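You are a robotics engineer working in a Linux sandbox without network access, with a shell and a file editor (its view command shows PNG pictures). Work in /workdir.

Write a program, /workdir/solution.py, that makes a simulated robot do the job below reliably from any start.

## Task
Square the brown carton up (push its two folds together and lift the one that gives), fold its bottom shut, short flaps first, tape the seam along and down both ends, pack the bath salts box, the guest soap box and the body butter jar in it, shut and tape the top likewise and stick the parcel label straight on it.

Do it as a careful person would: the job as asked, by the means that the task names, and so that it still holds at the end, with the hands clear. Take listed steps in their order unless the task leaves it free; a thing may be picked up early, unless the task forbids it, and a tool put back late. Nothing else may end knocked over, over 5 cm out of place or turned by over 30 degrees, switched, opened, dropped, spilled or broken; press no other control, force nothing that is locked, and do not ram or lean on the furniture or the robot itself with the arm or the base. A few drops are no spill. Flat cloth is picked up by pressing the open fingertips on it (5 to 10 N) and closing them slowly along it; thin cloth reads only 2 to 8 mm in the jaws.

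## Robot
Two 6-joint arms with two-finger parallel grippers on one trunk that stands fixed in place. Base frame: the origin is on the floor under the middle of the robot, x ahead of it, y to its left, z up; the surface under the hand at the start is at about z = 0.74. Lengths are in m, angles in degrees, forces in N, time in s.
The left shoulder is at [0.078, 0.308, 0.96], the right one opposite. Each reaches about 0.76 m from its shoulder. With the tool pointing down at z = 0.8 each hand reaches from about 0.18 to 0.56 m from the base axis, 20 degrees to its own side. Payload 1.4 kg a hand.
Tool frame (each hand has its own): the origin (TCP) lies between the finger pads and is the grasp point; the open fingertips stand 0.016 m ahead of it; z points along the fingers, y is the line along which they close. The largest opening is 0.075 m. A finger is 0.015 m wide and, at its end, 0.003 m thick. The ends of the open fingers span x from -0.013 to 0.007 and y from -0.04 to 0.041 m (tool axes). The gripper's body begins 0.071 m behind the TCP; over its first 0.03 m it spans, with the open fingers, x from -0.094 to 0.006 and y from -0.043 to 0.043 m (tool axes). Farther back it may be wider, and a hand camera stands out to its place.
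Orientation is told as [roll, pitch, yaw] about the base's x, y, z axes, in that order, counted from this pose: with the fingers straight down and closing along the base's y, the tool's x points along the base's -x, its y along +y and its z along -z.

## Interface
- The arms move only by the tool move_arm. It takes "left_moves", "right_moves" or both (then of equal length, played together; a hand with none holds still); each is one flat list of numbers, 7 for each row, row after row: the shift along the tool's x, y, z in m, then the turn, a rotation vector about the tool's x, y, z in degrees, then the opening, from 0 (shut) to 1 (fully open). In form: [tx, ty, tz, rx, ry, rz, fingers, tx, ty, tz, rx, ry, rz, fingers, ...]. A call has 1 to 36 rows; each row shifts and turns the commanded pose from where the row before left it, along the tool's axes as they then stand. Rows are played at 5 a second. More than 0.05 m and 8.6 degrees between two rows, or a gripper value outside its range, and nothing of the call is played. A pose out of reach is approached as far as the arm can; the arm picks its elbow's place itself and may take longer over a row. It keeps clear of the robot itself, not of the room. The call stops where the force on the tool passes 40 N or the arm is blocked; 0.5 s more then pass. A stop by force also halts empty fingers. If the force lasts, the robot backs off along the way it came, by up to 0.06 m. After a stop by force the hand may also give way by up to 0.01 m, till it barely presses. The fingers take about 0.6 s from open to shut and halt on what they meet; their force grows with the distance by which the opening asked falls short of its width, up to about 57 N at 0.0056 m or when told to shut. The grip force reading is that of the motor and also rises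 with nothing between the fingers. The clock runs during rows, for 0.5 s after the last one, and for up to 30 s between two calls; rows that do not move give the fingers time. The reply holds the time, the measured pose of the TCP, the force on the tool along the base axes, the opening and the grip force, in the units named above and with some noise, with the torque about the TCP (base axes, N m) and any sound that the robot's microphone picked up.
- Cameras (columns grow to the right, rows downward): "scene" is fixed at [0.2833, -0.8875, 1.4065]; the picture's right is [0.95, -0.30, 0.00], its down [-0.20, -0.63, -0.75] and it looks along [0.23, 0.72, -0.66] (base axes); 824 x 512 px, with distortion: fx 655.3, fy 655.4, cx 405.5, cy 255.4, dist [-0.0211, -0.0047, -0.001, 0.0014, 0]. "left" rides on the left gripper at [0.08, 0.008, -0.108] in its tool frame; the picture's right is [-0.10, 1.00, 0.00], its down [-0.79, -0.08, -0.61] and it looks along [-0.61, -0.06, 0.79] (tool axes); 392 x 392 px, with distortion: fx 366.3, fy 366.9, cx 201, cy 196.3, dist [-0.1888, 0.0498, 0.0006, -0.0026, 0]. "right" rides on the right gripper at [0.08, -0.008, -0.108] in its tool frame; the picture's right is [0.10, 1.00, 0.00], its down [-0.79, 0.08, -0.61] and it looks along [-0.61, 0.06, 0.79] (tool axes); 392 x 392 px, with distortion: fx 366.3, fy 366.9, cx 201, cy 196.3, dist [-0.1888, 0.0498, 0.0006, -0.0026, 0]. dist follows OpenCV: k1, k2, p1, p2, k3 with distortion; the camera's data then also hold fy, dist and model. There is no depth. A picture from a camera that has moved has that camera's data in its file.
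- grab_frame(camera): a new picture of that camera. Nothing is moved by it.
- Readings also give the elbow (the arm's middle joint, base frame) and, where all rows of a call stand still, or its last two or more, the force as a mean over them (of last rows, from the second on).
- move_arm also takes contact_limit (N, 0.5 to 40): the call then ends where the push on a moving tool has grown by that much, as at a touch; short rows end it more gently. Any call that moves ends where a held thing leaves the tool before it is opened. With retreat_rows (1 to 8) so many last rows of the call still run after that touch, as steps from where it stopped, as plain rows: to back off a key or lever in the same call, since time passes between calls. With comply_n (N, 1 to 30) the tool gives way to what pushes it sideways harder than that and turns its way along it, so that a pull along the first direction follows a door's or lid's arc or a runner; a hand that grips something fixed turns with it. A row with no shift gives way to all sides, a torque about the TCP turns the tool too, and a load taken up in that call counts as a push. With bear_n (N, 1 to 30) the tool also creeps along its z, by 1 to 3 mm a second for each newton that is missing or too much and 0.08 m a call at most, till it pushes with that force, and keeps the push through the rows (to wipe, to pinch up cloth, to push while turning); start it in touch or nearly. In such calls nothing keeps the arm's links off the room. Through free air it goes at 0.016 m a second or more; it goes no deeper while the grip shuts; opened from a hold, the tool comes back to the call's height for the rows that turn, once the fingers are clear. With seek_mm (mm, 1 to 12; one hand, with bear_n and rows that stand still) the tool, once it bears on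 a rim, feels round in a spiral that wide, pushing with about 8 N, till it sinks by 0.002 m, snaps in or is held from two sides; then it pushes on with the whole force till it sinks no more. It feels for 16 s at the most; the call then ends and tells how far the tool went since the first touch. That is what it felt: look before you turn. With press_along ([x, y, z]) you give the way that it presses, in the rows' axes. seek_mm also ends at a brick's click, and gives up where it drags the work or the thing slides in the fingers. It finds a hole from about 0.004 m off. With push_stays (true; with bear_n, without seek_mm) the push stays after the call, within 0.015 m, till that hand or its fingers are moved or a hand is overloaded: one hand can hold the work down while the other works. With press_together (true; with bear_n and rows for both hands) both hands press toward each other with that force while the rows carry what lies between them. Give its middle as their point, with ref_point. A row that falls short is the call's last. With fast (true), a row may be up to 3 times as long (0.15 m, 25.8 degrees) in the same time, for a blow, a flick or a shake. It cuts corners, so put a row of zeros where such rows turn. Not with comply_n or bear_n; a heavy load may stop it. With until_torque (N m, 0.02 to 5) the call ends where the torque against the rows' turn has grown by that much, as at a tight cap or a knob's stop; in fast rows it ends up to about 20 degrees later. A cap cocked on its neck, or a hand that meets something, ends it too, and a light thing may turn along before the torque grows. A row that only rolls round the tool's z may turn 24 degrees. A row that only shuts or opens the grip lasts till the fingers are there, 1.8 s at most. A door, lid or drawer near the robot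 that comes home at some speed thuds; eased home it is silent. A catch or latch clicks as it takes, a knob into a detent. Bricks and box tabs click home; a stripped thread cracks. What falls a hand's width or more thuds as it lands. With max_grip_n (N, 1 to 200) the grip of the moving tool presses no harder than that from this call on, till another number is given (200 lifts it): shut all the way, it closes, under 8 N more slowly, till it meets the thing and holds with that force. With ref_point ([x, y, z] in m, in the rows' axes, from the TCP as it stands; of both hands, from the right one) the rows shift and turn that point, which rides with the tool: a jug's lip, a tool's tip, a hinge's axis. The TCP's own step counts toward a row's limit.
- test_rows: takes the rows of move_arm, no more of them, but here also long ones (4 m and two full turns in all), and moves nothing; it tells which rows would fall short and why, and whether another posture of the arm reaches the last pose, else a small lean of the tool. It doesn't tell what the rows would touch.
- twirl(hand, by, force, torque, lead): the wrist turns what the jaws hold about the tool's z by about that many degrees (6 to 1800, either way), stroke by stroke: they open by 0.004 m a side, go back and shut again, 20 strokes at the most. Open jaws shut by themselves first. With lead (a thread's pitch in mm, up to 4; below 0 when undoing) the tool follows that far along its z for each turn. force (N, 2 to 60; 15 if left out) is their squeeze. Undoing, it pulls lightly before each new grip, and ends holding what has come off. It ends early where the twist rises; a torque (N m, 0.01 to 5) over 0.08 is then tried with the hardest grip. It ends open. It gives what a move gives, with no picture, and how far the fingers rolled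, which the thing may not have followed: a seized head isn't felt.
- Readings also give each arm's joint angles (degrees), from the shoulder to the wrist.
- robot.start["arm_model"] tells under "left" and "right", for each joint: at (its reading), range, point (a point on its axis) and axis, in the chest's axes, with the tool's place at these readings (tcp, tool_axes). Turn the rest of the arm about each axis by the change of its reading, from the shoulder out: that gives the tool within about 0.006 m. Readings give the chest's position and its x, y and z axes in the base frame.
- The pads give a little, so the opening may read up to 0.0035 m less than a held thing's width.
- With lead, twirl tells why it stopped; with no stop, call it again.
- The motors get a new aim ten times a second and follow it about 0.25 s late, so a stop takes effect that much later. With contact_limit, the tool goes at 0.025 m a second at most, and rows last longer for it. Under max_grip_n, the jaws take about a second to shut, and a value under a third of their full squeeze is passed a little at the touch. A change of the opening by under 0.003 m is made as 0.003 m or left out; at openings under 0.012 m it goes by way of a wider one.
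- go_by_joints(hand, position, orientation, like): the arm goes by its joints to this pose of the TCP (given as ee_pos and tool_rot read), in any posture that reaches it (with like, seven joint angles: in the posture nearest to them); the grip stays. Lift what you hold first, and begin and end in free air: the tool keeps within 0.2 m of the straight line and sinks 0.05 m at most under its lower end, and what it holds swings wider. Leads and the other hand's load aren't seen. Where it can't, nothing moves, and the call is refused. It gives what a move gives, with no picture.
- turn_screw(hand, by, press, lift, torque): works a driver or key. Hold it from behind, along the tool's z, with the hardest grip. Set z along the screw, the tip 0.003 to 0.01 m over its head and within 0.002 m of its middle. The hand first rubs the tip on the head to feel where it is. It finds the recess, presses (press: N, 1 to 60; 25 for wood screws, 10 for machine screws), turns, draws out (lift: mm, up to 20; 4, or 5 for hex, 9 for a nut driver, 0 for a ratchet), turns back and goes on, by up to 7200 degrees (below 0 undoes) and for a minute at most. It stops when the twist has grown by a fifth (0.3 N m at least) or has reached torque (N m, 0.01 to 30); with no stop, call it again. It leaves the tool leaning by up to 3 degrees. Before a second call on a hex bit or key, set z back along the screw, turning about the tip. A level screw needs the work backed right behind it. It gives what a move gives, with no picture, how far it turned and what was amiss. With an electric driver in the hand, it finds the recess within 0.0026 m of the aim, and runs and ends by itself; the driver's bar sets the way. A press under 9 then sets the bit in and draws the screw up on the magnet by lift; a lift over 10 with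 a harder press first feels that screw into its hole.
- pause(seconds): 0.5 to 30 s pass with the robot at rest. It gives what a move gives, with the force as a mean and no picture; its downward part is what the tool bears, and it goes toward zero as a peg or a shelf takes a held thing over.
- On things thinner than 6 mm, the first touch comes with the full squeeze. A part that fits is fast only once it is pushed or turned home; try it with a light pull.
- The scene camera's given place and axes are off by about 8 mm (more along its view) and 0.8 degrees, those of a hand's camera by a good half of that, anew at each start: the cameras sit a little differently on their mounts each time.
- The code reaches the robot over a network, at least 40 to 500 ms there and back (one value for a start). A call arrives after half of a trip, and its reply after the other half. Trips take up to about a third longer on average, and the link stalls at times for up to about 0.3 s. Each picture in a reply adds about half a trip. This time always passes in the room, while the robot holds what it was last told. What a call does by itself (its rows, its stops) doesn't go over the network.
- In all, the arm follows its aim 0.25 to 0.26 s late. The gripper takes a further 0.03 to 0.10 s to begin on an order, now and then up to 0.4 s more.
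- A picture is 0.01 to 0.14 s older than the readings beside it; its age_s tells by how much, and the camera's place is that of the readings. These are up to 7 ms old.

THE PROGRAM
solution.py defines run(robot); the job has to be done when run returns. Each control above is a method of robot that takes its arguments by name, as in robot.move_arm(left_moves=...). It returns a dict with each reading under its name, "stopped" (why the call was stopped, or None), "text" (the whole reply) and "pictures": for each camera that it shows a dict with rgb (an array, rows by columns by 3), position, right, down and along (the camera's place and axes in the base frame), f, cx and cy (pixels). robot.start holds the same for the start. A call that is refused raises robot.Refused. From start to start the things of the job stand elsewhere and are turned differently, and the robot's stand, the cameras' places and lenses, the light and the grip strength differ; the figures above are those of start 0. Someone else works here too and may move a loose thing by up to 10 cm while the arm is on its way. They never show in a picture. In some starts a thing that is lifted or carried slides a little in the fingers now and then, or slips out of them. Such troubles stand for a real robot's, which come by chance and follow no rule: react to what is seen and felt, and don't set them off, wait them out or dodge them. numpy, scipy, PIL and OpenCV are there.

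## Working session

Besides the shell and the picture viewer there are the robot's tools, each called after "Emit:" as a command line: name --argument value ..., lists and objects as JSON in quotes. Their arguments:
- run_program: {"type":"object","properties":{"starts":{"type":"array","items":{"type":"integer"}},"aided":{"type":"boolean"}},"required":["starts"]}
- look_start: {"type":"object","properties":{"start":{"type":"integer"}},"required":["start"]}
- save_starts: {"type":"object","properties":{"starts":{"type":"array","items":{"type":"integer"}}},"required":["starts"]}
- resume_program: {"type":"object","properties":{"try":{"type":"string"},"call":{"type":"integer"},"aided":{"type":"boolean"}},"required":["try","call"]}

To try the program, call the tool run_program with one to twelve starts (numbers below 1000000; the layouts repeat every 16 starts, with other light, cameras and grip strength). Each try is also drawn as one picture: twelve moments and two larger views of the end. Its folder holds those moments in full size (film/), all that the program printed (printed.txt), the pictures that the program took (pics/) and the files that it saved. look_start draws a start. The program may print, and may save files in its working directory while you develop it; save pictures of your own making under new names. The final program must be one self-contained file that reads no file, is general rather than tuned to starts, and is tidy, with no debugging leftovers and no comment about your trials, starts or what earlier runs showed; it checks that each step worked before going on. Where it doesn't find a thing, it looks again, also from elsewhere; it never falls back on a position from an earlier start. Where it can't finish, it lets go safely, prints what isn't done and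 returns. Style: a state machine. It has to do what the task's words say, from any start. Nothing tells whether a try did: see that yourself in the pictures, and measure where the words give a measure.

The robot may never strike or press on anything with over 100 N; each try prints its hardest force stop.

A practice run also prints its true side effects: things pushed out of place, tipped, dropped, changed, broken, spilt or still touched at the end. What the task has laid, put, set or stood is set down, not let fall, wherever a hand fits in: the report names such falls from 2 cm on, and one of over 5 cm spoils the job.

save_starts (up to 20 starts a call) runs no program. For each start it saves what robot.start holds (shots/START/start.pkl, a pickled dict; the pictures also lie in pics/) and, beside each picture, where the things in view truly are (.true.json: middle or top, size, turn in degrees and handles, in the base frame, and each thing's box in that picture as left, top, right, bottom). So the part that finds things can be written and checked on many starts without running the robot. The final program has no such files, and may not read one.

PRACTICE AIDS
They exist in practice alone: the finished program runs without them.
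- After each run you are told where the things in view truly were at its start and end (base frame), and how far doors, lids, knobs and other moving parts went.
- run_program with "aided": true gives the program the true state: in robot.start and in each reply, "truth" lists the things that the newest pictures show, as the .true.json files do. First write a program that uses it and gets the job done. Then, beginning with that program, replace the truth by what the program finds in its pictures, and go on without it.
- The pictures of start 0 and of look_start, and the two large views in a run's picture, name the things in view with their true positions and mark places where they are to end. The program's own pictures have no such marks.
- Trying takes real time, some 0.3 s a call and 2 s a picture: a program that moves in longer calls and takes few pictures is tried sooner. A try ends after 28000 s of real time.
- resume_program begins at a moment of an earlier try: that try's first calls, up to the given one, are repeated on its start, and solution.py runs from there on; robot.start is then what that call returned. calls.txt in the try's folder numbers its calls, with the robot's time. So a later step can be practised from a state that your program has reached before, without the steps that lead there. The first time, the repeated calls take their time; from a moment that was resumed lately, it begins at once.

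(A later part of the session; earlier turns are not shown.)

```bash
cd /workdir; for d in runs/130_*; do echo "--- $d"; grep -E "^(relay|rooms|IN |END|PRINT|CRASH|at_rim|width)" $d/log.txt | cut -c1-200; done
```

```text
--- runs/130_start101
rooms salts (-9,-4,1,7,5,4,7,10,9,8,4,0,-4,-7,-16) (-14,-14,89) direct -355
relay right jar (419,-466,120) 0 19 19 [False]
at_rim jar False
width 0.0481
rooms salts (-9,-4,1,7,5,4,7,10,9,8,4,0,-4,-7,-16) (-14,-14,89) direct -353
relay left salts (464,52,195) 0 10 10 [ True]
at_rim salts False
width 0.0518
rooms salts (-9,-4,1,7,5,4,7,10,9,8,4,0,-4,-7,-16) (9,-9,-90) direct 13
at_rim salts False
width 0.0518
IN salts(-33,38,26)t3 soap(-378,-36,19)t0 jar(235,-62,20)t0
rooms soap (10,11,7,6,-1,-7,-13,-21,-26,-14,-2,8,7,6,5) (-5,5,-90) direct 10
at_rim soap False
width 0.0497
IN salts(-33,39,26)t3 soap(-63,-35,22)t0 jar(236,-58,20)t0
rooms jar (11,10,7,6,-1,-7,-13,-18,-26,-14,-2,8,7,6,5) (5,5,89) direct 16
at_rim jar False
width 0.0486
IN salts(-33,39,26)t3 soap(-63,-35,22)t0 jar(67,-35,27)t0
IN salts(-33,40,26)t3 soap(-64,-33,22)t0 jar(66,-37,27)t0
END label(1,-40,2) yaw-2.0 tilt0(2,3)
--- runs/130_start107
rooms salts (-9,-4,1,7,5,4,7,9,9,8,4,0,-4,-7,-16) (-14,-14,90) direct -138
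relay right salts (447,-449,195) -30 15 15 [False]
at_rim salts False
width 0.0519
rooms salts (-9,-4,1,7,5,4,7,9,9,8,4,0,-4,-7,-16) (12,-12,-88) direct 15
at_rim salts False
width 0.0519
IN salts(-13,42,26)t0 soap(-408,51,19)t0 jar(-385,-43,24)t0
rooms soap (10,10,7,6,-1,-7,-13,-20,-26,-14,-2,8,7,6,5) (5,5,91) direct -167
relay left soap (477,72,195) 0 11 11 [False]
at_rim soap False
width 0.0498
rooms soap (10,10,7,6,-1,-7,-13,-20,-26,-14,-2,8,7,6,5) (-5,5,-89) direct 10
at_rim soap False
width 0.0498
IN salts(-13,42,26)t0 soap(-60,-35,22)t0 jar(-407,19,24)t0
rooms jar (10,10,7,6,-1,-7,-13,-18,-26,-14,-2,8,7,6,5) (-5,5,-89) direct -144
relay left jar (447,57,165) 0 17 17 [False]
at_rim jar False
width 0.0483
rooms jar (10,10,7,6,-1,-7,-13,-18,-26,-14,-2,8,7,6,5) (5,5,91) direct 15
at_rim jar False
width 0.0481
IN salts(-13,42,26)t0 soap(-60,-35,22)t0 jar(63,-33,27)t0
IN salts(-13,42,26)t0 soap(-60,-36,22)t0 jar(63,-32,27)t0
END label(0,-37,2) yaw0.0 tilt0(1,2)
--- runs/130_start86
rooms salts (-9,-4,1,8,5,4,7,10,9,8,4,0,-4,-7,-16) (-14,-14,90) direct 8
at_rim salts False
width 0.0534
IN salts(-10,42,26)t0 soap(-367,-95,19)t0 jar(-270,-90,24)t0
rooms soap (10,10,7,6,-1,-7,-13,-21,-26,-15,-2,8,7,6,5) (-5,5,-89) direct 10
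at_rim soap False
width 0.0499
IN salts(-11,43,26)t0 soap(-63,-35,22)t0 jar(-270,-89,24)t0
rooms jar (11,10,7,6,-1,-7,-13,-18,-26,-14,-2,8,7,6,5) (5,5,91) direct 15
at_rim jar False
width 0.0481
IN salts(-10,43,26)t0 soap(-64,-35,22)t0 jar(60,-35,27)t0
IN salts(-10,42,26)t0 soap(-63,-37,22)t0 jar(61,-34,27)t0
END label(-3,-38,2) yaw-1.0 tilt0(2,2)
--- runs/130_start87
rooms salts (-9,-4,1,7,5,4,7,10,9,8,4,0,-4,-7,-16) (-14,-14,89) direct -77
relay right salts (368,-467,180) -35 15 15 [False]
at_rim salts False
width 0.0521
rooms salts (-9,-4,1,7,5,4,7,10,9,8,4,0,-4,-7,-16) (9,-9,-90) direct 15
at_rim salts False
width 0.0518
IN salts(-39,36,26)t0 soap(-283,-103,19)t0 jar(-276,-6,24)t0
rooms soap (10,11,7,6,-1,-8,-13,-22,-26,-15,-2,8,7,6,5) (-5,5,-90) direct 10
at_rim soap False
width 0.0498
IN salts(-39,37,26)t0 soap(-60,-36,22)t0 jar(-276,-5,24)t0
rooms jar (11,10,7,6,-1,-7,-13,-19,-26,-14,-2,8,7,6,5) (5,5,89) direct 15
at_rim jar False
width 0.0485
IN salts(-38,37,26)t0 soap(-61,-35,22)t0 jar(64,-35,27)t0
IN salts(-39,37,26)t0 soap(-61,-36,22)t0 jar(64,-35,27)t0
END label(3,-36,2) yaw1.0 tilt0(2,2)
--- runs/130_start88
rooms salts (-9,-4,1,7,5,4,7,9,9,8,4,0,-4,-7,-16) (-14,-14,90) direct -451
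relay right jar (526,-449,210) -15 17 17 [False]
at_rim jar False
width 0.0486
rooms salts (-9,-4,1,7,5,4,7,9,9,8,4,0,-4,-7,-16) (-14,-14,90) direct -453
relay right soap (436,-419,255) -35 5 5 [False]
at_rim soap False
width 0.0516
rooms salts (-9,-4,1,7,5,4,7,9,9,8,4,0,-4,-7,-16) (-14,-14,90) direct -461
relay left salts (466,60,240) 5 14 14 [False]
at_rim salts False
width 0.0521
rooms salts (-9,-4,1,7,5,4,7,9,9,8,4,0,-4,-7,-16) (9,-9,-89) direct 13
at_rim salts False
width 0.0521
IN salts(-40,37,26)t0 soap(189,-37,15)t0 jar(217,52,20)t0
rooms soap (10,10,7,6,-1,-7,-13,-21,-26,-15,-2,8,7,6,5) (-5,5,-89) direct 12
at_rim soap False
width 0.05
IN salts(-39,38,26)t0 soap(-65,-37,22)t0 jar(218,54,20)t0
rooms jar (11,10,7,6,-1,-7,-13,-18,-26,-14,-2,8,7,6,5) (5,5,90) direct 16
at_rim jar False
width 0.0491
IN salts(-39,38,26)t0 soap(-65,-37,22)t0 jar(65,-36,27)t0
IN salts(-39,38,26)t0 soap(-66,-37,22)t0 jar(65,-36,27)t0
END label(1,-37,2) yaw-0.0 tilt0(2,2)
--- runs/130_start93
rooms salts (-10,-5,1,7,5,4,7,9,9,8,3,-1,-4,-8,-19) (-14,-14,87) direct -157
relay right salts (473,-509,30) 25 10 10 [False]
at_rim salts False
width 0.0525
rooms salts (-10,-5,1,7,5,4,7,9,9,8,3,-1,-4,-8,-19) (9,-10,-92) direct 14
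at_rim salts False
width 0.0519
IN salts(-44,33,26)t0 soap(-324,-49,19)t0 jar(-227,-39,24)t0
rooms soap (9,9,7,6,-1,-7,-13,-18,-26,-14,-2,8,7,6,5) (-5,5,-92) direct 10
at_rim soap False
width 0.0498
IN salts(-44,40,26)t0 soap(-63,-38,22)t0 jar(-227,-35,24)t0
rooms jar (9,9,7,6,-1,-7,-13,-19,-26,-14,-2,8,7,6,5) (5,5,88) direct 15
at_rim jar False
width 0.0486
IN salts(-44,40,26)t0 soap(-63,-38,22)t0 jar(73,-34,27)t0
IN salts(-44,41,26)t0 soap(-63,-38,22)t0 jar(73,-36,27)t0
END label(7,-36,2) yaw-0.0 tilt0(2,3)
--- runs/130_start96
rooms salts (-9,-4,1,7,5,4,7,10,9,8,4,0,-3,-7,-16) (-14,-14,88) direct -189
relay right jar (428,-468,150) -5 18 18 [False]
at_rim jar False
width 0.0483
rooms salts (-9,-4,1,7,5,4,7,10,9,8,4,0,-3,-7,-16) (-14,-14,88) direct -191
relay left salts (488,-6,165) -30 12 12 [ True]
at_rim salts False
width 0.0521
rooms salts (-9,-4,1,7,5,4,7,10,9,8,4,0,-3,-7,-16) (9,-10,-91) direct 13
at_rim salts False
width 0.0519
IN salts(-38,38,26)t0 soap(-320,-46,19)t0 jar(234,-65,20)t0
rooms soap (10,11,7,6,-1,-7,-13,-21,-26,-14,-2,8,7,6,5) (-5,5,-91) direct 10
at_rim soap False
width 0.05
IN salts(-38,38,26)t0 soap(-63,-37,22)t0 jar(234,-64,20)t0
rooms jar (11,10,7,6,-1,-7,-13,-19,-26,-14,-2,8,7,6,5) (5,5,89) direct 16
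at_rim jar False
width 0.0489
IN salts(-38,39,26)t0 soap(-64,-36,22)t0 jar(64,-37,27)t0
IN salts(-37,39,26)t0 soap(-65,-36,22)t0 jar(63,-38,27)t0
END label(5,-39,2) yaw0.0 tilt0(2,2)
--- runs/130_start97
rooms salts (-9,-4,1,7,5,4,7,9,9,8,4,0,-4,-7,-16) (-14,-14,90) direct -112
relay right jar (473,-455,165) 0 18 18 [False]
at_rim jar False
width 0.0485
rooms salts (-9,-4,1,7,5,4,7,9,9,8,4,0,-4,-7,-16) (-14,-14,90) direct -113
relay left salts (503,6,30) 5 14 14 [False]
at_rim salts False
width 0.0519
rooms salts (-9,-4,1,7,5,4,7,9,9,8,4,0,-4,-7,-16) (9,-9,-88) direct 13
at_rim salts False
width 0.052
IN salts(-41,34,26)t0 soap(-326,-31,19)t0 jar(215,-10,20)t0
rooms soap (10,10,7,6,-1,-7,-13,-20,-26,-14,-2,8,7,6,5) (-5,5,-89) direct 10
at_rim soap False
width 0.05
IN salts(-41,37,26)t0 soap(-60,-37,22)t0 jar(216,-7,20)t0
rooms jar (10,10,7,6,-1,-7,-13,-18,-26,-14,-2,8,7,6,5) (5,5,91) direct 16
at_rim jar False
width 0.049
IN salts(-42,37,26)t0 soap(-60,-36,22)t0 jar(65,-36,27)t0
IN salts(-42,38,26)t0 soap(-61,-36,22)t0 jar(64,-36,27)t0
END label(3,-41,2) yaw0.0 tilt0(2,2)
--- runs/130_start98
rooms salts (-9,-4,1,7,5,4,7,9,9,8,4,0,-4,-7,-16) (-14,-14,90) direct -264
relay right jar (407,-466,135) 0 19 19 [False]
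at_rim jar False
width 0.0484
rooms salts (-9,-4,1,7,5,4,7,9,9,8,4,0,-4,-7,-16) (-14,-14,90) direct -261
relay left salts (452,41,195) 0 12 12 [ True]
at_rim salts True
width 0.0521
rooms salts (-9,-4,1,7,5,4,7,9,9,8,4,0,-4,-7,-16) (9,-9,-89) direct 13
at_rim salts False
width 0.0527
IN salts(-40,37,26)t0 soap(-372,-39,19)t0 jar(234,-77,20)t0
rooms soap (10,10,7,6,-1,-7,-13,-21,-26,-14,-2,8,7,6,5) (-5,5,-90) direct 10
at_rim soap False
width 0.0499
IN salts(-40,39,26)t0 soap(-61,-34,22)t0 jar(234,-78,20)t0
rooms jar (11,10,7,6,-1,-7,-13,-18,-26,-14,-2,8,7,6,5) (5,5,90) direct 16
at_rim jar False
width 0.0487
IN salts(-40,39,26)t0 soap(-61,-35,22)t0 jar(67,-36,27)t0
IN salts(-39,39,26)t0 soap(-61,-35,22)t0 jar(67,-37,27)t0
END label(1,-33,2) yaw0.0 tilt0(2,3)
--- runs/130_start99
rooms salts (-9,-4,1,7,5,4,7,9,9,8,4,0,-4,-7,-16) (9,-9,-89) direct 13
at_rim salts False
width 0.052
IN salts(-34,43,26)t3 soap(-406,10,19)t0 jar(-370,-81,24)t0
rooms soap (10,10,7,6,-1,-7,-13,-21,-26,-14,-2,8,7,6,5) (-5,5,-89) direct -102
relay left soap (419,45,210) 0 11 11 [False]
at_rim soap False
width 0.0499
rooms soap (10,10,7,6,-1,-7,-13,-21,-26,-14,-2,8,7,6,5) (-5,5,-89) direct 10
at_rim soap False
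width 0.0499
IN salts(-34,43,26)t3 soap(-56,-33,22)t0 jar(-370,-81,24)t0
rooms jar (11,10,7,6,-1,-7,-13,-18,-26,-14,-2,8,7,6,5) (5,5,91) direct 15
at_rim jar False
width 0.0484
IN salts(-34,43,26)t3 soap(-56,-33,22)t0 jar(61,-35,27)t0
IN salts(-34,42,26)t3 soap(-56,-33,22)t0 jar(61,-35,27)t0
PRINT short_flaps: stopped in row 4 (right hand): the force on the tool passed its limit at 43 N (the readings are from after the stop); the commanded pose is now the measured one
END label(5,-38,2) yaw0.0 tilt0(2,3)
```

```bash
cd /workdir && cat p/0_head.txt p/a_geometry.py p/b_kinematics.py p/c_motion.py
```

```text
"""Squares up a flat carton, shuts and tapes its bottom, packs it, shuts and tapes its top and labels it.

The arms and cameras are first calibrated on the things on the table. Then the state machine `Job`, at the end of this
file, does one step at a time and looks at the carton after each to choose the next.
"""
import collections
import contextlib
import copy
import functools
import itertools
import math
import re

import cv2
import numpy as np
from scipy.optimize import least_squares
from scipy.spatial.transform import Rotation

# ---------------------------------------------------------------- geometry

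UP = np.array([0.0, 0.0, 1.0])
DOWN = np.diag([-1.0, 1.0, -1.0])
TABLE = 0.74


def sind(a):
    return math.sin(math.radians(a))


def cosd(a):
    return math.cos(math.radians(a))


def norm(v):
    return float(np.linalg.norm(v))


def unit(v):
    return np.asarray(v, float) / norm(v)


def cross(a, b):
    return np.array([a[1] * b[2] - a[2] * b[1], a[2] * b[0] - a[0] * b[2], a[0] * b[1] - a[1] * b[0]], float)


def heading(a):
    return np.array([cosd(a), sind(a), 0.0])


def wrap(a, period=360):
    return (a + period / 2) % period - period / 2


def rot(v):
    return cv2.Rodrigues(np.radians(np.asarray(v, float)))[0]


def rotvec(R):
    return np.degrees(Rotation.from_matrix(R).as_rotvec())


def aim(z, y=None, x=None):
    """Tool axes from the fingers' direction and either the closing line or the camera's side."""
    z = unit(z)
    y = cross(z, x) if y is None else np.asarray(y, float)
    y = unit(y - z * (z @ y))
    return np.column_stack([cross(y, z), y, z])


class Box:
    def __init__(self, centre, axes, half):
        self.centre, self.half = np.asarray(centre, float), np.asarray(half, float)
        self.axes = rot(axes * UP) if np.isscalar(axes) else axes

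    def distance(self, points):
        d = np.abs((points - self.centre) @ self.axes) - self.half
        return np.sqrt((np.maximum(d, 0) ** 2).sum(-1)) + np.minimum(d.max(-1), 0)


# ---------------------------------------------------------------- the arms' shape and reach

LEFT, RIGHT = 1, -1
UPPER_ARM, FOREARM, FOREARM_BEND, WRIST = 0.264, 0.2522, 13.76, 0.074
TCP_FROM_WRIST = np.array([0.044, 0.0, 0.1663])
JOINT_LOW = np.array([-90.0, -25, 30, -88, 2, -118])
JOINT_HIGH = np.array([100.0, 118, 155, 88, 178, 118])
JOINT_WEIGHTS = np.array([2, 2, 1.5, 1, 1, 0.6])
JOINT_STIFFNESS = np.array([300, 350, 250, 15, 14.5, 15])
TIP = np.array([0.0, 0.0, 0.016])
PLATFORM, MAST = Box([0, 0, 0.8], 0, [0.175, 0.44, 0.09]), Box([-0.09, 0, 1.3], 0, [0.14, 0.13, 0.5])
FINGER = np.array([(0.006, 0.0205, -0.045), (0.006, 0.0068, -0.0127), (0.005, 0.0025, 0.016), (0.004, 0, 0.016),
                   (-0.009, 0, 0.014), (-0.042, 0, -0.035)])
FOREARM_BALLS = 6
ARM_ERRORS = 27


def arm_base(side):
    return np.array([0.06, 0.3 * side, 0.96])


def inverse(side, p, R):
    """The six joint angles for a tool pose, or for many; beyond reach they run past their limits."""
    w, x, z = (p - R @ TCP_FROM_WRIST - arm_base(side)).T, R[..., 0].T, R[..., 2].T
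    azimuth = np.arctan2(w[1], w[0])
    c, s = np.cos(azimuth), np.sin(azimuth)
    pitch, swing = np.arctan2(c * z[0] + s * z[1], z[2]) % math.tau, np.arcsin(np.clip(c * z[1] - s * z[0], -1, 1))
    r, h = np.hypot(w[0], w[1]) - 0.02 - WRIST * np.sin(pitch), w[2] - WRIST * np.cos(pitch)
    stretch = (r * r + h * h - UPPER_ARM ** 2 - FOREARM ** 2) / (2 * UPPER_ARM * FOREARM)
    bend = np.arccos(np.clip(stretch, -1, 0.995))
    shoulder = np.arctan2(r, h) - np.arctan2(FOREARM * np.sin(bend), UPPER_ARM + FOREARM * np.cos(bend))
    out, lateral = c * x[0] + s * x[1], c * x[1] - s * x[0]
    roll = np.arctan2(np.cos(swing) * lateral - np.sin(swing) * (out * np.sin(pitch) + x[2] * np.cos(pitch)),
                      out * np.cos(pitch) - x[2] * np.sin(pitch))
    joints = [-side * azimuth, shoulder, bend - 3.5 * np.maximum(stretch - 0.995, 0), pitch - bend - shoulder,
              side * swing, -side * roll]
    return np.degrees(joints).T + [0, 0, FOREARM_BEND, -FOREARM_BEND, 90, 0]


def forward(side, joints):
    """Tool places, tool axes, and elbow, wrist pitch, wrist yaw and wrist motor places for rows of joint angles."""
    q = np.radians(np.atleast_2d(joints)).T[..., None]
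    azimuth, pitch, swing, roll = -side * q[0], q[1] + q[2] + q[3], side * (q[4] - math.pi / 2), -side * q[5]
    out = np.hstack([np.cos(azimuth), np.sin(azimuth), 0 * azimuth])
    lateral = np.hstack([-np.sin(azimuth), np.cos(azimuth), 0 * azimuth])

    def link(a):
        return out * np.sin(a) + UP * np.cos(a)

    elbow = arm_base(side) + 0.02 * out + UPPER_ARM * link(q[1])
    wrist = elbow + FOREARM * link(q[1] + q[2] - math.radians(FOREARM_BEND))
    along, behind = link(pitch), link(pitch + math.pi / 2)
    z = np.cos(swing) * along + np.sin(swing) * lateral
    y0 = np.cos(swing) * lateral - np.sin(swing) * along
    R = np.stack([np.cos(roll) * behind + np.sin(roll) * y0, np.cos(roll) * y0 - np.sin(roll) * behind, z], -1)
    yaw_axis = wrist + WRIST * along
    return yaw_axis + R @ TCP_FROM_WRIST, R, (elbow, wrist, yaw_axis, yaw_axis - 0.058 * behind)


def bending(side, joints):
    """How the joints may stand off their readings: one row of angles for each unknown of the calibration."""
    p, R, (_, wrist, yaw_axis, motor) = forward(side, joints)
    hand = p[0] + R[0] @ [-0.035, 0, -0.11]
    out = heading(-side * joints[0])
    levers = [0, (wrist[0] - arm_base(side)) @ out / 0.3, 0, (hand - wrist[0]) @ out / 0.12,
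              side * unit(yaw_axis[0] - motor[0]) @ cross(hand - yaw_axis[0], UP) / 0.08, 0]
    angles = np.radians(joints - (JOINT_LOW + JOINT_HIGH) / 2)
    return np.vstack([2 * np.eye(6), 0.6 * np.diag(np.sin(angles)), 0.6 * np.diag(np.cos(angles)),
                      0.6 * np.diag(levers)[[1, 3, 4]]])


def calibrated(side, joints, errors):
    """The tool's true pose at these joint readings; the last six errors shift and turn the tool itself."""
    p, R, _ = forward(side, joints + errors[:-6] @ bending(side, joints))
    return p[0] + R[0] @ (0.005 * errors[-6:-3]), R[0] @ rot(0.4 * errors[-3:])


def give(side, joints, force, at):
    """By how much the soft joints give way to a force on this point of the hand."""
    places, axes, _ = forward(side, joints + np.degrees(1e-3 * np.eye(7, 6, -1)))
    work = (places + axes @ at) @ force
    return np.degrees(1e3 * (work[1:] - work[0]) / JOINT_STIFFNESS)


def slack(joints):
    return np.minimum(joints - JOINT_LOW, JOINT_HIGH - joints)


def within_range(joints):
    """The nearest posture within the joints' ranges; an arm that is too short still points the right way."""
    return (joints + max(JOINT_LOW[2] - joints[2], 0) * np.array([0, -0.5, 1, -0.5, 0, 0])).clip(JOINT_LOW, JOINT_HIGH)


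def hand_balls(opening, tips=True):
    """Rows of (x, y, z, radius) in tool axes that outline the hand."""
    gap = 0.0375 * opening
    slices = ((0.016, 0.003, -0.008), (-0.005, 0.010, -0.027), (-0.03, 0.019, -0.05), (-0.055, 0.028, -0.07))
    balls = [(x, s * (gap + thick), z, 0) for z, thick, back in slices[0 if tips else 2:]
             for s in (-1, 1) for x in (0.006, back)]
    balls += [(-0.094, s * (gap + 0.012), -0.056, 0) for s in (-1, 1)]
    balls += [(x, y, z, 0) for x in (0.006, -0.044, -0.094) for y in (-0.045, 0, 0.045) for z in (-0.06, -0.09)]
    balls += [(-0.044, 0, -0.12, 0.032), (-0.044, 0, -0.16, 0.032)]
    balls += [(0.025, 0, -0.12, 0.005), (0.055, 0, -0.12, 0.005), (0.093, 0, -0.124, 0.02)]
    return np.array(balls)


def arm_parts(side, p, R, opening):
    """The arm as convex pieces: (points, radius) each."""
    elbow, wrist, yaw_axis, motor = (place[0] for place in forward(side, inverse(side, p, R))[2])
    finger = np.vstack([FINGER, (0.006, 0, -0.07), (0.006, 0.03, -0.07), (-0.07, 0, -0.07), (-0.07, 0.03, -0.07)])
    finger = finger + [0, 0.0375 * opening, 0]
    slab = np.array([(x, y, z) for x in (-0.094, 0.006) for y in (-0.05, 0.05) for z in (-0.062, -0.09)])
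    hand = [(finger, 0.003), (finger * [1, -1, 1], 0.003), (slab, 0.002),
            ([(-0.044, 0, -0.11), (-0.044, 0, -0.17)], 0.04), ([(0, 0, -0.12), (0.093, 0, -0.124)], 0.022)]
    limbs = [([wrist, yaw_axis, motor], 0.05), ([elbow, wrist], 0.05), ([arm_base(side), elbow], 0.055)]
    return [(p + np.array(points) @ R.T, radius) for points, radius in hand] + [(np.array(a), r) for a, r in limbs]


def arm_balls(side, joints, hand):
    """Centres and radii of balls along the forearm, the wrist and the hand, for rows of joint angles."""
    p, R, (elbow, wrist, yaw_axis, motor) = forward(side, joints)
    shares = np.linspace(0, 1, FOREARM_BALLS)[:, None]
    limbs = [elbow[:, None] + shares * (wrist - elbow)[:, None], np.stack([(wrist + yaw_axis) / 2, yaw_axis, motor], 1)]
    centres = np.concatenate(limbs + [p[:, None] + hand[:, :3] @ R.transpose(0, 2, 1)], 1)
    return centres, np.concatenate([[0.035] * FOREARM_BALLS, [0.04, 0.04, 0.035], hand[:, 3]])


def arm_gap(ours, other):
    """Each of our balls' distance from the other arm's, less the room that the robot keeps between its arms."""
    (centres, radii), theirs = ours, other[0][0]
    squared = (centres ** 2).sum(-1)[..., None] + (theirs ** 2).sum(-1) - 2 * centres @ theirs.T
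    forearm = (np.arange(len(radii)) < FOREARM_BALLS)[:, None] | (np.arange(len(theirs)) < FOREARM_BALLS)
    return (np.sqrt(np.maximum(squared, 0)) - other[1] - np.where(forearm, 0.045, 0.015)).min(-1) - radii


def clearance(side, joints, hand, boxes, other=None):
    """Each ball's distance from the table, the robot, the boxes and the other arm's balls."""
    centres, radii = arm_balls(side, joints, hand)
    d = np.min([centres[..., 2] - TABLE] + [box.distance(centres) for box in (PLATFORM, MAST, *boxes)], 0) - radii
    upper, beyond = centres[:, :1] - arm_base(side), centres[:, FOREARM_BALLS:] - arm_base(side)
    beside = beyond - upper * np.clip((beyond * upper).sum(-1, keepdims=True) / UPPER_ARM ** 2, -0.3, 1)
    from_upper_arm = np.linalg.norm(beside, axis=-1) - radii[FOREARM_BALLS:] - 0.04
    d[:, FOREARM_BALLS:] = np.minimum(d[:, FOREARM_BALLS:], from_upper_arm)
    return d if other is None else np.minimum(d, arm_gap((centres, radii), other))


def shadow(side, joints, eye, points):
    """For rows of joint angles: the share of the points that the arm hides from the eye."""
    centres, _ = arm_balls(side, joints, np.array([(-0.044, 0, -0.14, 0), (-0.044, 0, -0.07, 0), (0, 0, -0.03, 0)]))
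    rays = (points - eye) / np.linalg.norm(points - eye, axis=1, keepdims=True)
    along = np.clip((centres - eye) @ rays.T, 0, np.linalg.norm(points - eye, axis=1))
    return (((centres - eye) ** 2).sum(-1)[..., None] - along ** 2 < 0.06 ** 2).any(1).mean(1)


def plan_route(side, start, goal, hand, boxes, other):
    """Joint way points from start to goal that keep clear, and by how much they fail to."""
    shares = np.linspace(0, 1, 9)[1:, None]
    ends = clearance(side, np.array([start, goal]), hand, boxes, other)
    end_places = arm_balls(side, np.array([start, goal]), hand)[0]

    def judge(vias):
        knots = np.concatenate([np.tile(start, (len(vias), 1, 1)), vias, np.tile(goal, (len(vias), 1, 1))], 1)
        legs = np.diff(knots, axis=1)
        joints = (knots[:, :-1, None] + shares * legs[:, :, None]).reshape(-1, 6)
        places = arm_balls(side, joints, hand)[0]
        need = np.minimum(0.035, (ends[:, None] + 0.3 * np.linalg.norm(places - end_places[:, None], axis=-1)).min(0))
        room = clearance(side, joints, hand, boxes, other)
        lack = np.maximum(need - room, 0).max(1).reshape(len(vias), -1)
        hit = np.maximum(np.minimum(need - 0.01, 0.008) - room, 0).max(1).reshape(len(vias), -1)
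        length = np.linalg.norm(legs * JOINT_WEIGHTS, axis=-1).sum(1)
        return length + 2000 * lack.sum(1) + 20000 * hit.sum(1), hit.max(1), lack.max(1)

    best = (start + np.array([[1 / 3], [2 / 3]]) * (goal - start))[None]
    scores = judge(best)
    if scores[2][0] > 0.003:
        random = np.random.default_rng(0)
        for spread in (35, 30, 20, 14, 9, 6, 4):
            noise = random.normal(size=(40, 2, 6)) + random.normal(size=(40, 1, 6))
            tries = best[random.integers(len(best), size=40)] + noise * spread * [0.4, 0.5, 0.6, 0.7, 0.6, 0.6]
            tries = np.concatenate([best, np.clip(tries, JOINT_LOW + 6, JOINT_HIGH - 6)])
            scores = judge(tries)
            order = np.argsort(scores[0])[:4]
            best, scores = tries[order], [s[order] for s in scores]
    return [*best[0], goal], scores[1][0]


# ---------------------------------------------------------------- moving

PARKED = np.array([-15.0, 8, 85, 75, 90, 0])


class Trouble(Exception):
    """A step did not go as it should."""


class NoWay(Trouble):
    """An arm finds no way through free air."""


class Stopped(Trouble):
    """The robot ended a move by itself."""


class Slipped(Stopped):
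    """What the fingers held has become thinner or is gone."""


def axes_from_reading(angles):
    return Rotation.from_euler('xyz', angles, degrees=True).as_matrix() @ DOWN


def raised(pose, height):
    return (pose[0] + height * UP, *pose[1:])


class Arm:
    def __init__(self, side, reply):
        self.side, self.name = side, 'left' if side == LEFT else 'right'
        self.load, self.weight, self.idle, self.holds, self.astray = np.zeros((0, 4)), 0.0, True, None, False
        self.errors, self.trim = np.zeros(ARM_ERRORS), np.zeros(6)
        self.read(reply)
        self.command, self.opening = self.reading, min(self.width / 0.075, 1.0)
        self.restart()

    def read(self, reply):
        self.reading = np.array(reply[self.name + '_ee_pos']), axes_from_reading(reply[self.name + '_tool_rot'])
        self.force = np.array(reply[self.name + '_wrist_force'])
        self.width, self.posture = reply[self.name + '_gripper_width'], list(reply[self.name + '_joint angles'])
        self.joints = inverse(self.side, *self.reading)
        self.p, self.R = calibrated(self.side, self.joints, self.errors)

    def restart(self):
        """Plan on from where the hand is."""
        self.goal, self.trim = (self.p, self.R, self.opening), np.zeros(6)

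    def correct(self, errors):
        self.errors = errors
        self.p, self.R = calibrated(self.side, self.joints, errors)
        self.goal = (*calibrated(self.side, inverse(self.side, *self.command) - self.trim, errors), self.opening)

    def joints_for(self, p, R):
        """The joint readings at which the tool truly has this pose."""
        R = R @ rot(-0.4 * self.errors[-3:])
        joints = inverse(self.side, p - R @ (0.005 * self.errors[-6:-3]), R)
        return within_range(joints - self.errors[:-6] @ bending(self.side, joints))

    def command_for(self, p, R):
        joints = self.joints_for(p, R) + self.trim
        if self.weight:
            joints = joints + give(self.side, joints, self.weight * UP, self.load[0, :3])
        places, axes, _ = forward(self.side, within_range(joints))
        return places[0], axes[0]

    def shape(self, opening=None):
        return np.vstack([hand_balls(self.opening if opening is None else opening), self.load])

    def balls(self, pose=None):
        p, R, opening = pose or (self.p, self.R, self.opening)
        return arm_balls(self.side, inverse(self.side, p, R), self.shape(opening))

    def tip(self, offset=TIP):
        return self.p + self.R @ offset

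    def lacks(self, p, R, hand, boxes, other=None, gap=0.012):
        """By how much each joint and each part of the arm is too near its limit; a degree counts as much as 4 mm."""
        offset = 0.005 * self.errors[-6:-3]
        joints = inverse(self.side, p - R @ offset, R)
        room = clearance(self.side, joints, hand + [*offset, 0], boxes, other)
        return np.concatenate([2 * np.maximum(4 - slack(joints - 2 * self.errors[:6]), 0).ravel(),
                               500 * np.maximum(gap - room, 0).ravel()])

    def margin(self, p, R, hand, boxes, other=None):
        """For many poses: the room round the arm, or less where a joint is near its limit."""
        p, R = np.broadcast_arrays(p[..., None], R)
        joints = inverse(self.side, p[..., 0].reshape(-1, 3), R.reshape(-1, 3, 3))
        room = 0.004 * (slack(joints - 2 * self.errors[:6]).min(1) - 1.5)
        fine = room > 0
        if fine.any():
            room[fine] = np.minimum(room[fine], clearance(self.side, joints[fine], hand, boxes, other).min(1))
        return np.where(fine, room, room - 0.05).reshape(R.shape[:-2])

    def can(self, p, R, opening, boxes):
        return self.margin(p, R, np.vstack([hand_balls(opening, tips=False), self.load]), boxes) > 0.01

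    def backed(self, *shifts, boxes=(), opening=None):
        """Poses with the fingertips shifted from where they are, the hand leaning as far as its reach needs."""
        opening = self.opening if opening is None else opening
        return self.fit([self.tip() + shift for shift in shifts], self.R, TIP, opening, boxes)

    def pressing(self, pose, force, at=TIP):
        """What to ask of the soft joints for the hand to have this pose while its point `at` pushes with this force."""
        joints = inverse(self.side, *pose[:2])
        places, axes, _ = forward(self.side, joints + give(self.side, joints, force, at))
        return places[0], axes[0], pose[2]

    def fit(self, points, wish, offset=TIP, opening=0.0, boxes=(), other=None, gap=0.012):
        """Poses in reach and clear, with the hand's point `offset` at the points and its axes near the wished ones."""
        hand, poses, turn = np.vstack([hand_balls(opening, tips=False), self.load]), [], np.zeros(3)

        def cost(x, point):
            R = wish @ rot(x)
            return np.concatenate([0.1 * x, self.lacks(point - R @ offset, R, hand, boxes, other, gap)])

        for point in points:
            turn = least_squares(cost, turn, x_scale=10, max_nfev=40, ftol=1e-3, args=(point,)).x
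            poses.append((point - wish @ rot(turn) @ offset, wish @ rot(turn), opening))
        return poses


class Hands:
    def __init__(self, robot):
        self.robot = robot
        self.left, self.right = Arm(LEFT, robot.start), Arm(RIGHT, robot.start)

    def other(self, arm):
        return self.right if arm is self.left else self.left

    def take(self, reply):
        for arm in (self.left, self.right):
            if arm.name + '_ee_pos' in reply:
                arm.read(reply)
        return reply

    def wait(self, seconds):
        self.take(self.robot.pause(seconds=seconds))

    def move(self, left=None, right=None, step=0.04, turn=7.5, **options):
        """Straight lines through way points (place, axes, opening); None keeps a part, and both hands keep pace."""
        ways = {arm: way if isinstance(way, list) else [way]
                for arm, way in ((self.left, left), (self.right, right)) if way is not None}
        poses = {arm: [arm.goal] for arm in ways}
        for points in zip(*ways.values()):
            legs = []
            for arm, point in zip(ways, points):
                last = poses[arm][-1]
                p, R, opening = (old if new is None else new for old, new in zip(last, (*point, None, None)))
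                legs.append((last, p - last[0], rotvec(last[1].T @ R), opening))
            count = max(1, *(math.ceil(max(norm(shift) / step, norm(spin) / turn)) for _, shift, spin, _ in legs))
            for arm, (last, shift, spin, opening) in zip(ways, legs):
                poses[arm] += [(last[0] + shift * i / count, last[1] @ rot(spin * i / count), opening)
                               for i in range(1, count + 1)]
        for first in range(1, len(poses[arm]), 30):
            self.play({arm: poses[arm][first:first + 30] for arm in ways}, options)

    def play(self, poses, options, lenience=2):
        """One call of move_arm. It goes on after a row that fell just a little short."""
        moves, commands = {}, {arm: [] for arm in poses}
        for arm, rows in poses.items():
            moves[arm.name + '_moves'] = flat = []
            arm.idle = False
            for p, R, opening in rows:
                (p0, R0), (p1, R1) = arm.command, arm.command_for(p, R)
                shift, spin = R0.T @ (p1 - p0), rotvec(R0.T @ R1)
                shift, spin = shift / max(1, norm(shift) / 0.0495), spin / max(1, norm(spin) / 8.5)
                flat += [float(x) for x in (*shift, *spin, opening)]
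                arm.command, arm.goal, arm.opening = (p0 + R0 @ shift, R0 @ rot(spin)), (p, R, opening), opening
                commands[arm].append(arm.command)
        reply = self.take(self.robot.move_arm(**moves, **options))
        if not reply['stopped'] and 'out of reach' not in reply['text']:
            return
        short = re.search(r'row (\d+):.*short by ([\d.]+) m and ([\d.]+) degrees', reply['text'])
        if short and lenience and not reply['stopped'] and float(short[2]) <= 0.015 and float(short[3]) <= 5:
            row = int(short[1])
            for arm in poses:
                arm.command = commands[arm][row - 1]
                self.align(arm)
            if row < len(rows):
                self.play({arm: poses[arm][row:] for arm in poses}, options, lenience - 1)
            return
        for arm in (self.left, self.right) if reply['stopped'] else poses:
            arm.command, arm.astray = arm.reading, True
            arm.restart()
            if not reply['stopped']:
                self.align(arm)
        raise (Slipped if 'left the tool' in reply['text'] else Stopped)(reply['stopped'] or 'a pose was out of reach')

    def align(self, arm):
        """Give the command anew, as the robot changes it when a move ends early."""
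        angles, arm.astray = Rotation.from_matrix(arm.command[1] @ DOWN).as_euler('xyz', degrees=True), True
        with contextlib.suppress(self.robot.Refused):
            self.take(self.robot.go_by_joints(hand=arm.name, position=arm.command[0].tolist(),
                                              orientation=angles.tolist(), like=arm.posture))
            arm.astray = False

    def go(self, arm, way, **options):
        self.move(**{arm.name: way}, **options)

    def route(self, arm, pose, boxes):
        """Way points to the pose through free air."""
        if arm.astray:
            self.align(arm)
        p, R, opening = pose
        joints = inverse(arm.side, *arm.goal[:2])
        knots, hit = plan_route(arm.side, joints, inverse(arm.side, p, R), arm.shape(max(opening, arm.opening)), boxes,
                                self.other(arm).balls())
        if hit > 0.008:
            raise NoWay('no clear way for the ' + arm.name + ' arm')
        places, axes, _ = forward(arm.side, np.vstack([np.linspace(a, b, 40) for a, b in zip([joints, *knots], knots)]))
        way, last = [], 0
        for i in range(1, len(places) - 1):
            if norm(places[i + 1] - places[last]) > 0.04 or (axes[i + 1] * axes[last]).sum() < 1 + 2 * cosd(7.5):
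                way.append((places[i], axes[i], opening))
                last = i
        return way + [pose]

    def travel(self, arm, way, boxes):
        """Through free air to the first pose of the way, and straight on to the others; an idle arm makes room."""
        other, arm.trim = self.other(arm), np.zeros(6)
        if other.idle:
            self.park(other, boxes)
        self.go(arm, self.route(arm, way[0], boxes) + way[1:])

    def park(self, arm, boxes):
        places, axes, _ = forward(arm.side, PARKED)
        if norm(places[0] - arm.p) > 0.04:
            arm.trim = np.zeros(6)
            self.go(arm, self.route(arm, (places[0], axes[0], arm.opening), boxes))
        arm.idle = True

    def still_holds(self, arm):
        """Shut the fingers again, as a stop halts them."""
        arm.restart()
        with contextlib.suppress(Trouble):
            self.go(arm, [(None, None, 0.0)] * 5)
        return arm.width > 0.01

    def draw_back(self, arm, height):
        """Let go and get clear after a step that failed."""
        arm.restart()
        arm.load, arm.weight = arm.load[:0], 0.0
        opening = min(arm.width / 0.075 + 0.2 * (arm.width > 0.001), 1.0)
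        back = 0.02 * UP - 0.04 * arm.R[:, 2]
        with contextlib.suppress(Trouble):
            self.go(arm, [(None, None, opening)] * 3, max_grip_n=200)
        with contextlib.suppress(Trouble):
            self.go(arm, arm.backed(back, back + np.clip(height - arm.p[2], 0.05, 0.17) * UP), step=0.02)
        arm.idle = True

    def settle(self, *arms):
        """Make up for what the soft joints stay behind their command."""
        self.wait(0.5)
        for arm in arms:
            arm.trim = arm.trim + np.clip(arm.joints_for(*arm.goal[:2]) - arm.joints, -4, 4)
        self.move(**{arm.name: [arm.goal] * 2 for arm in arms})
```

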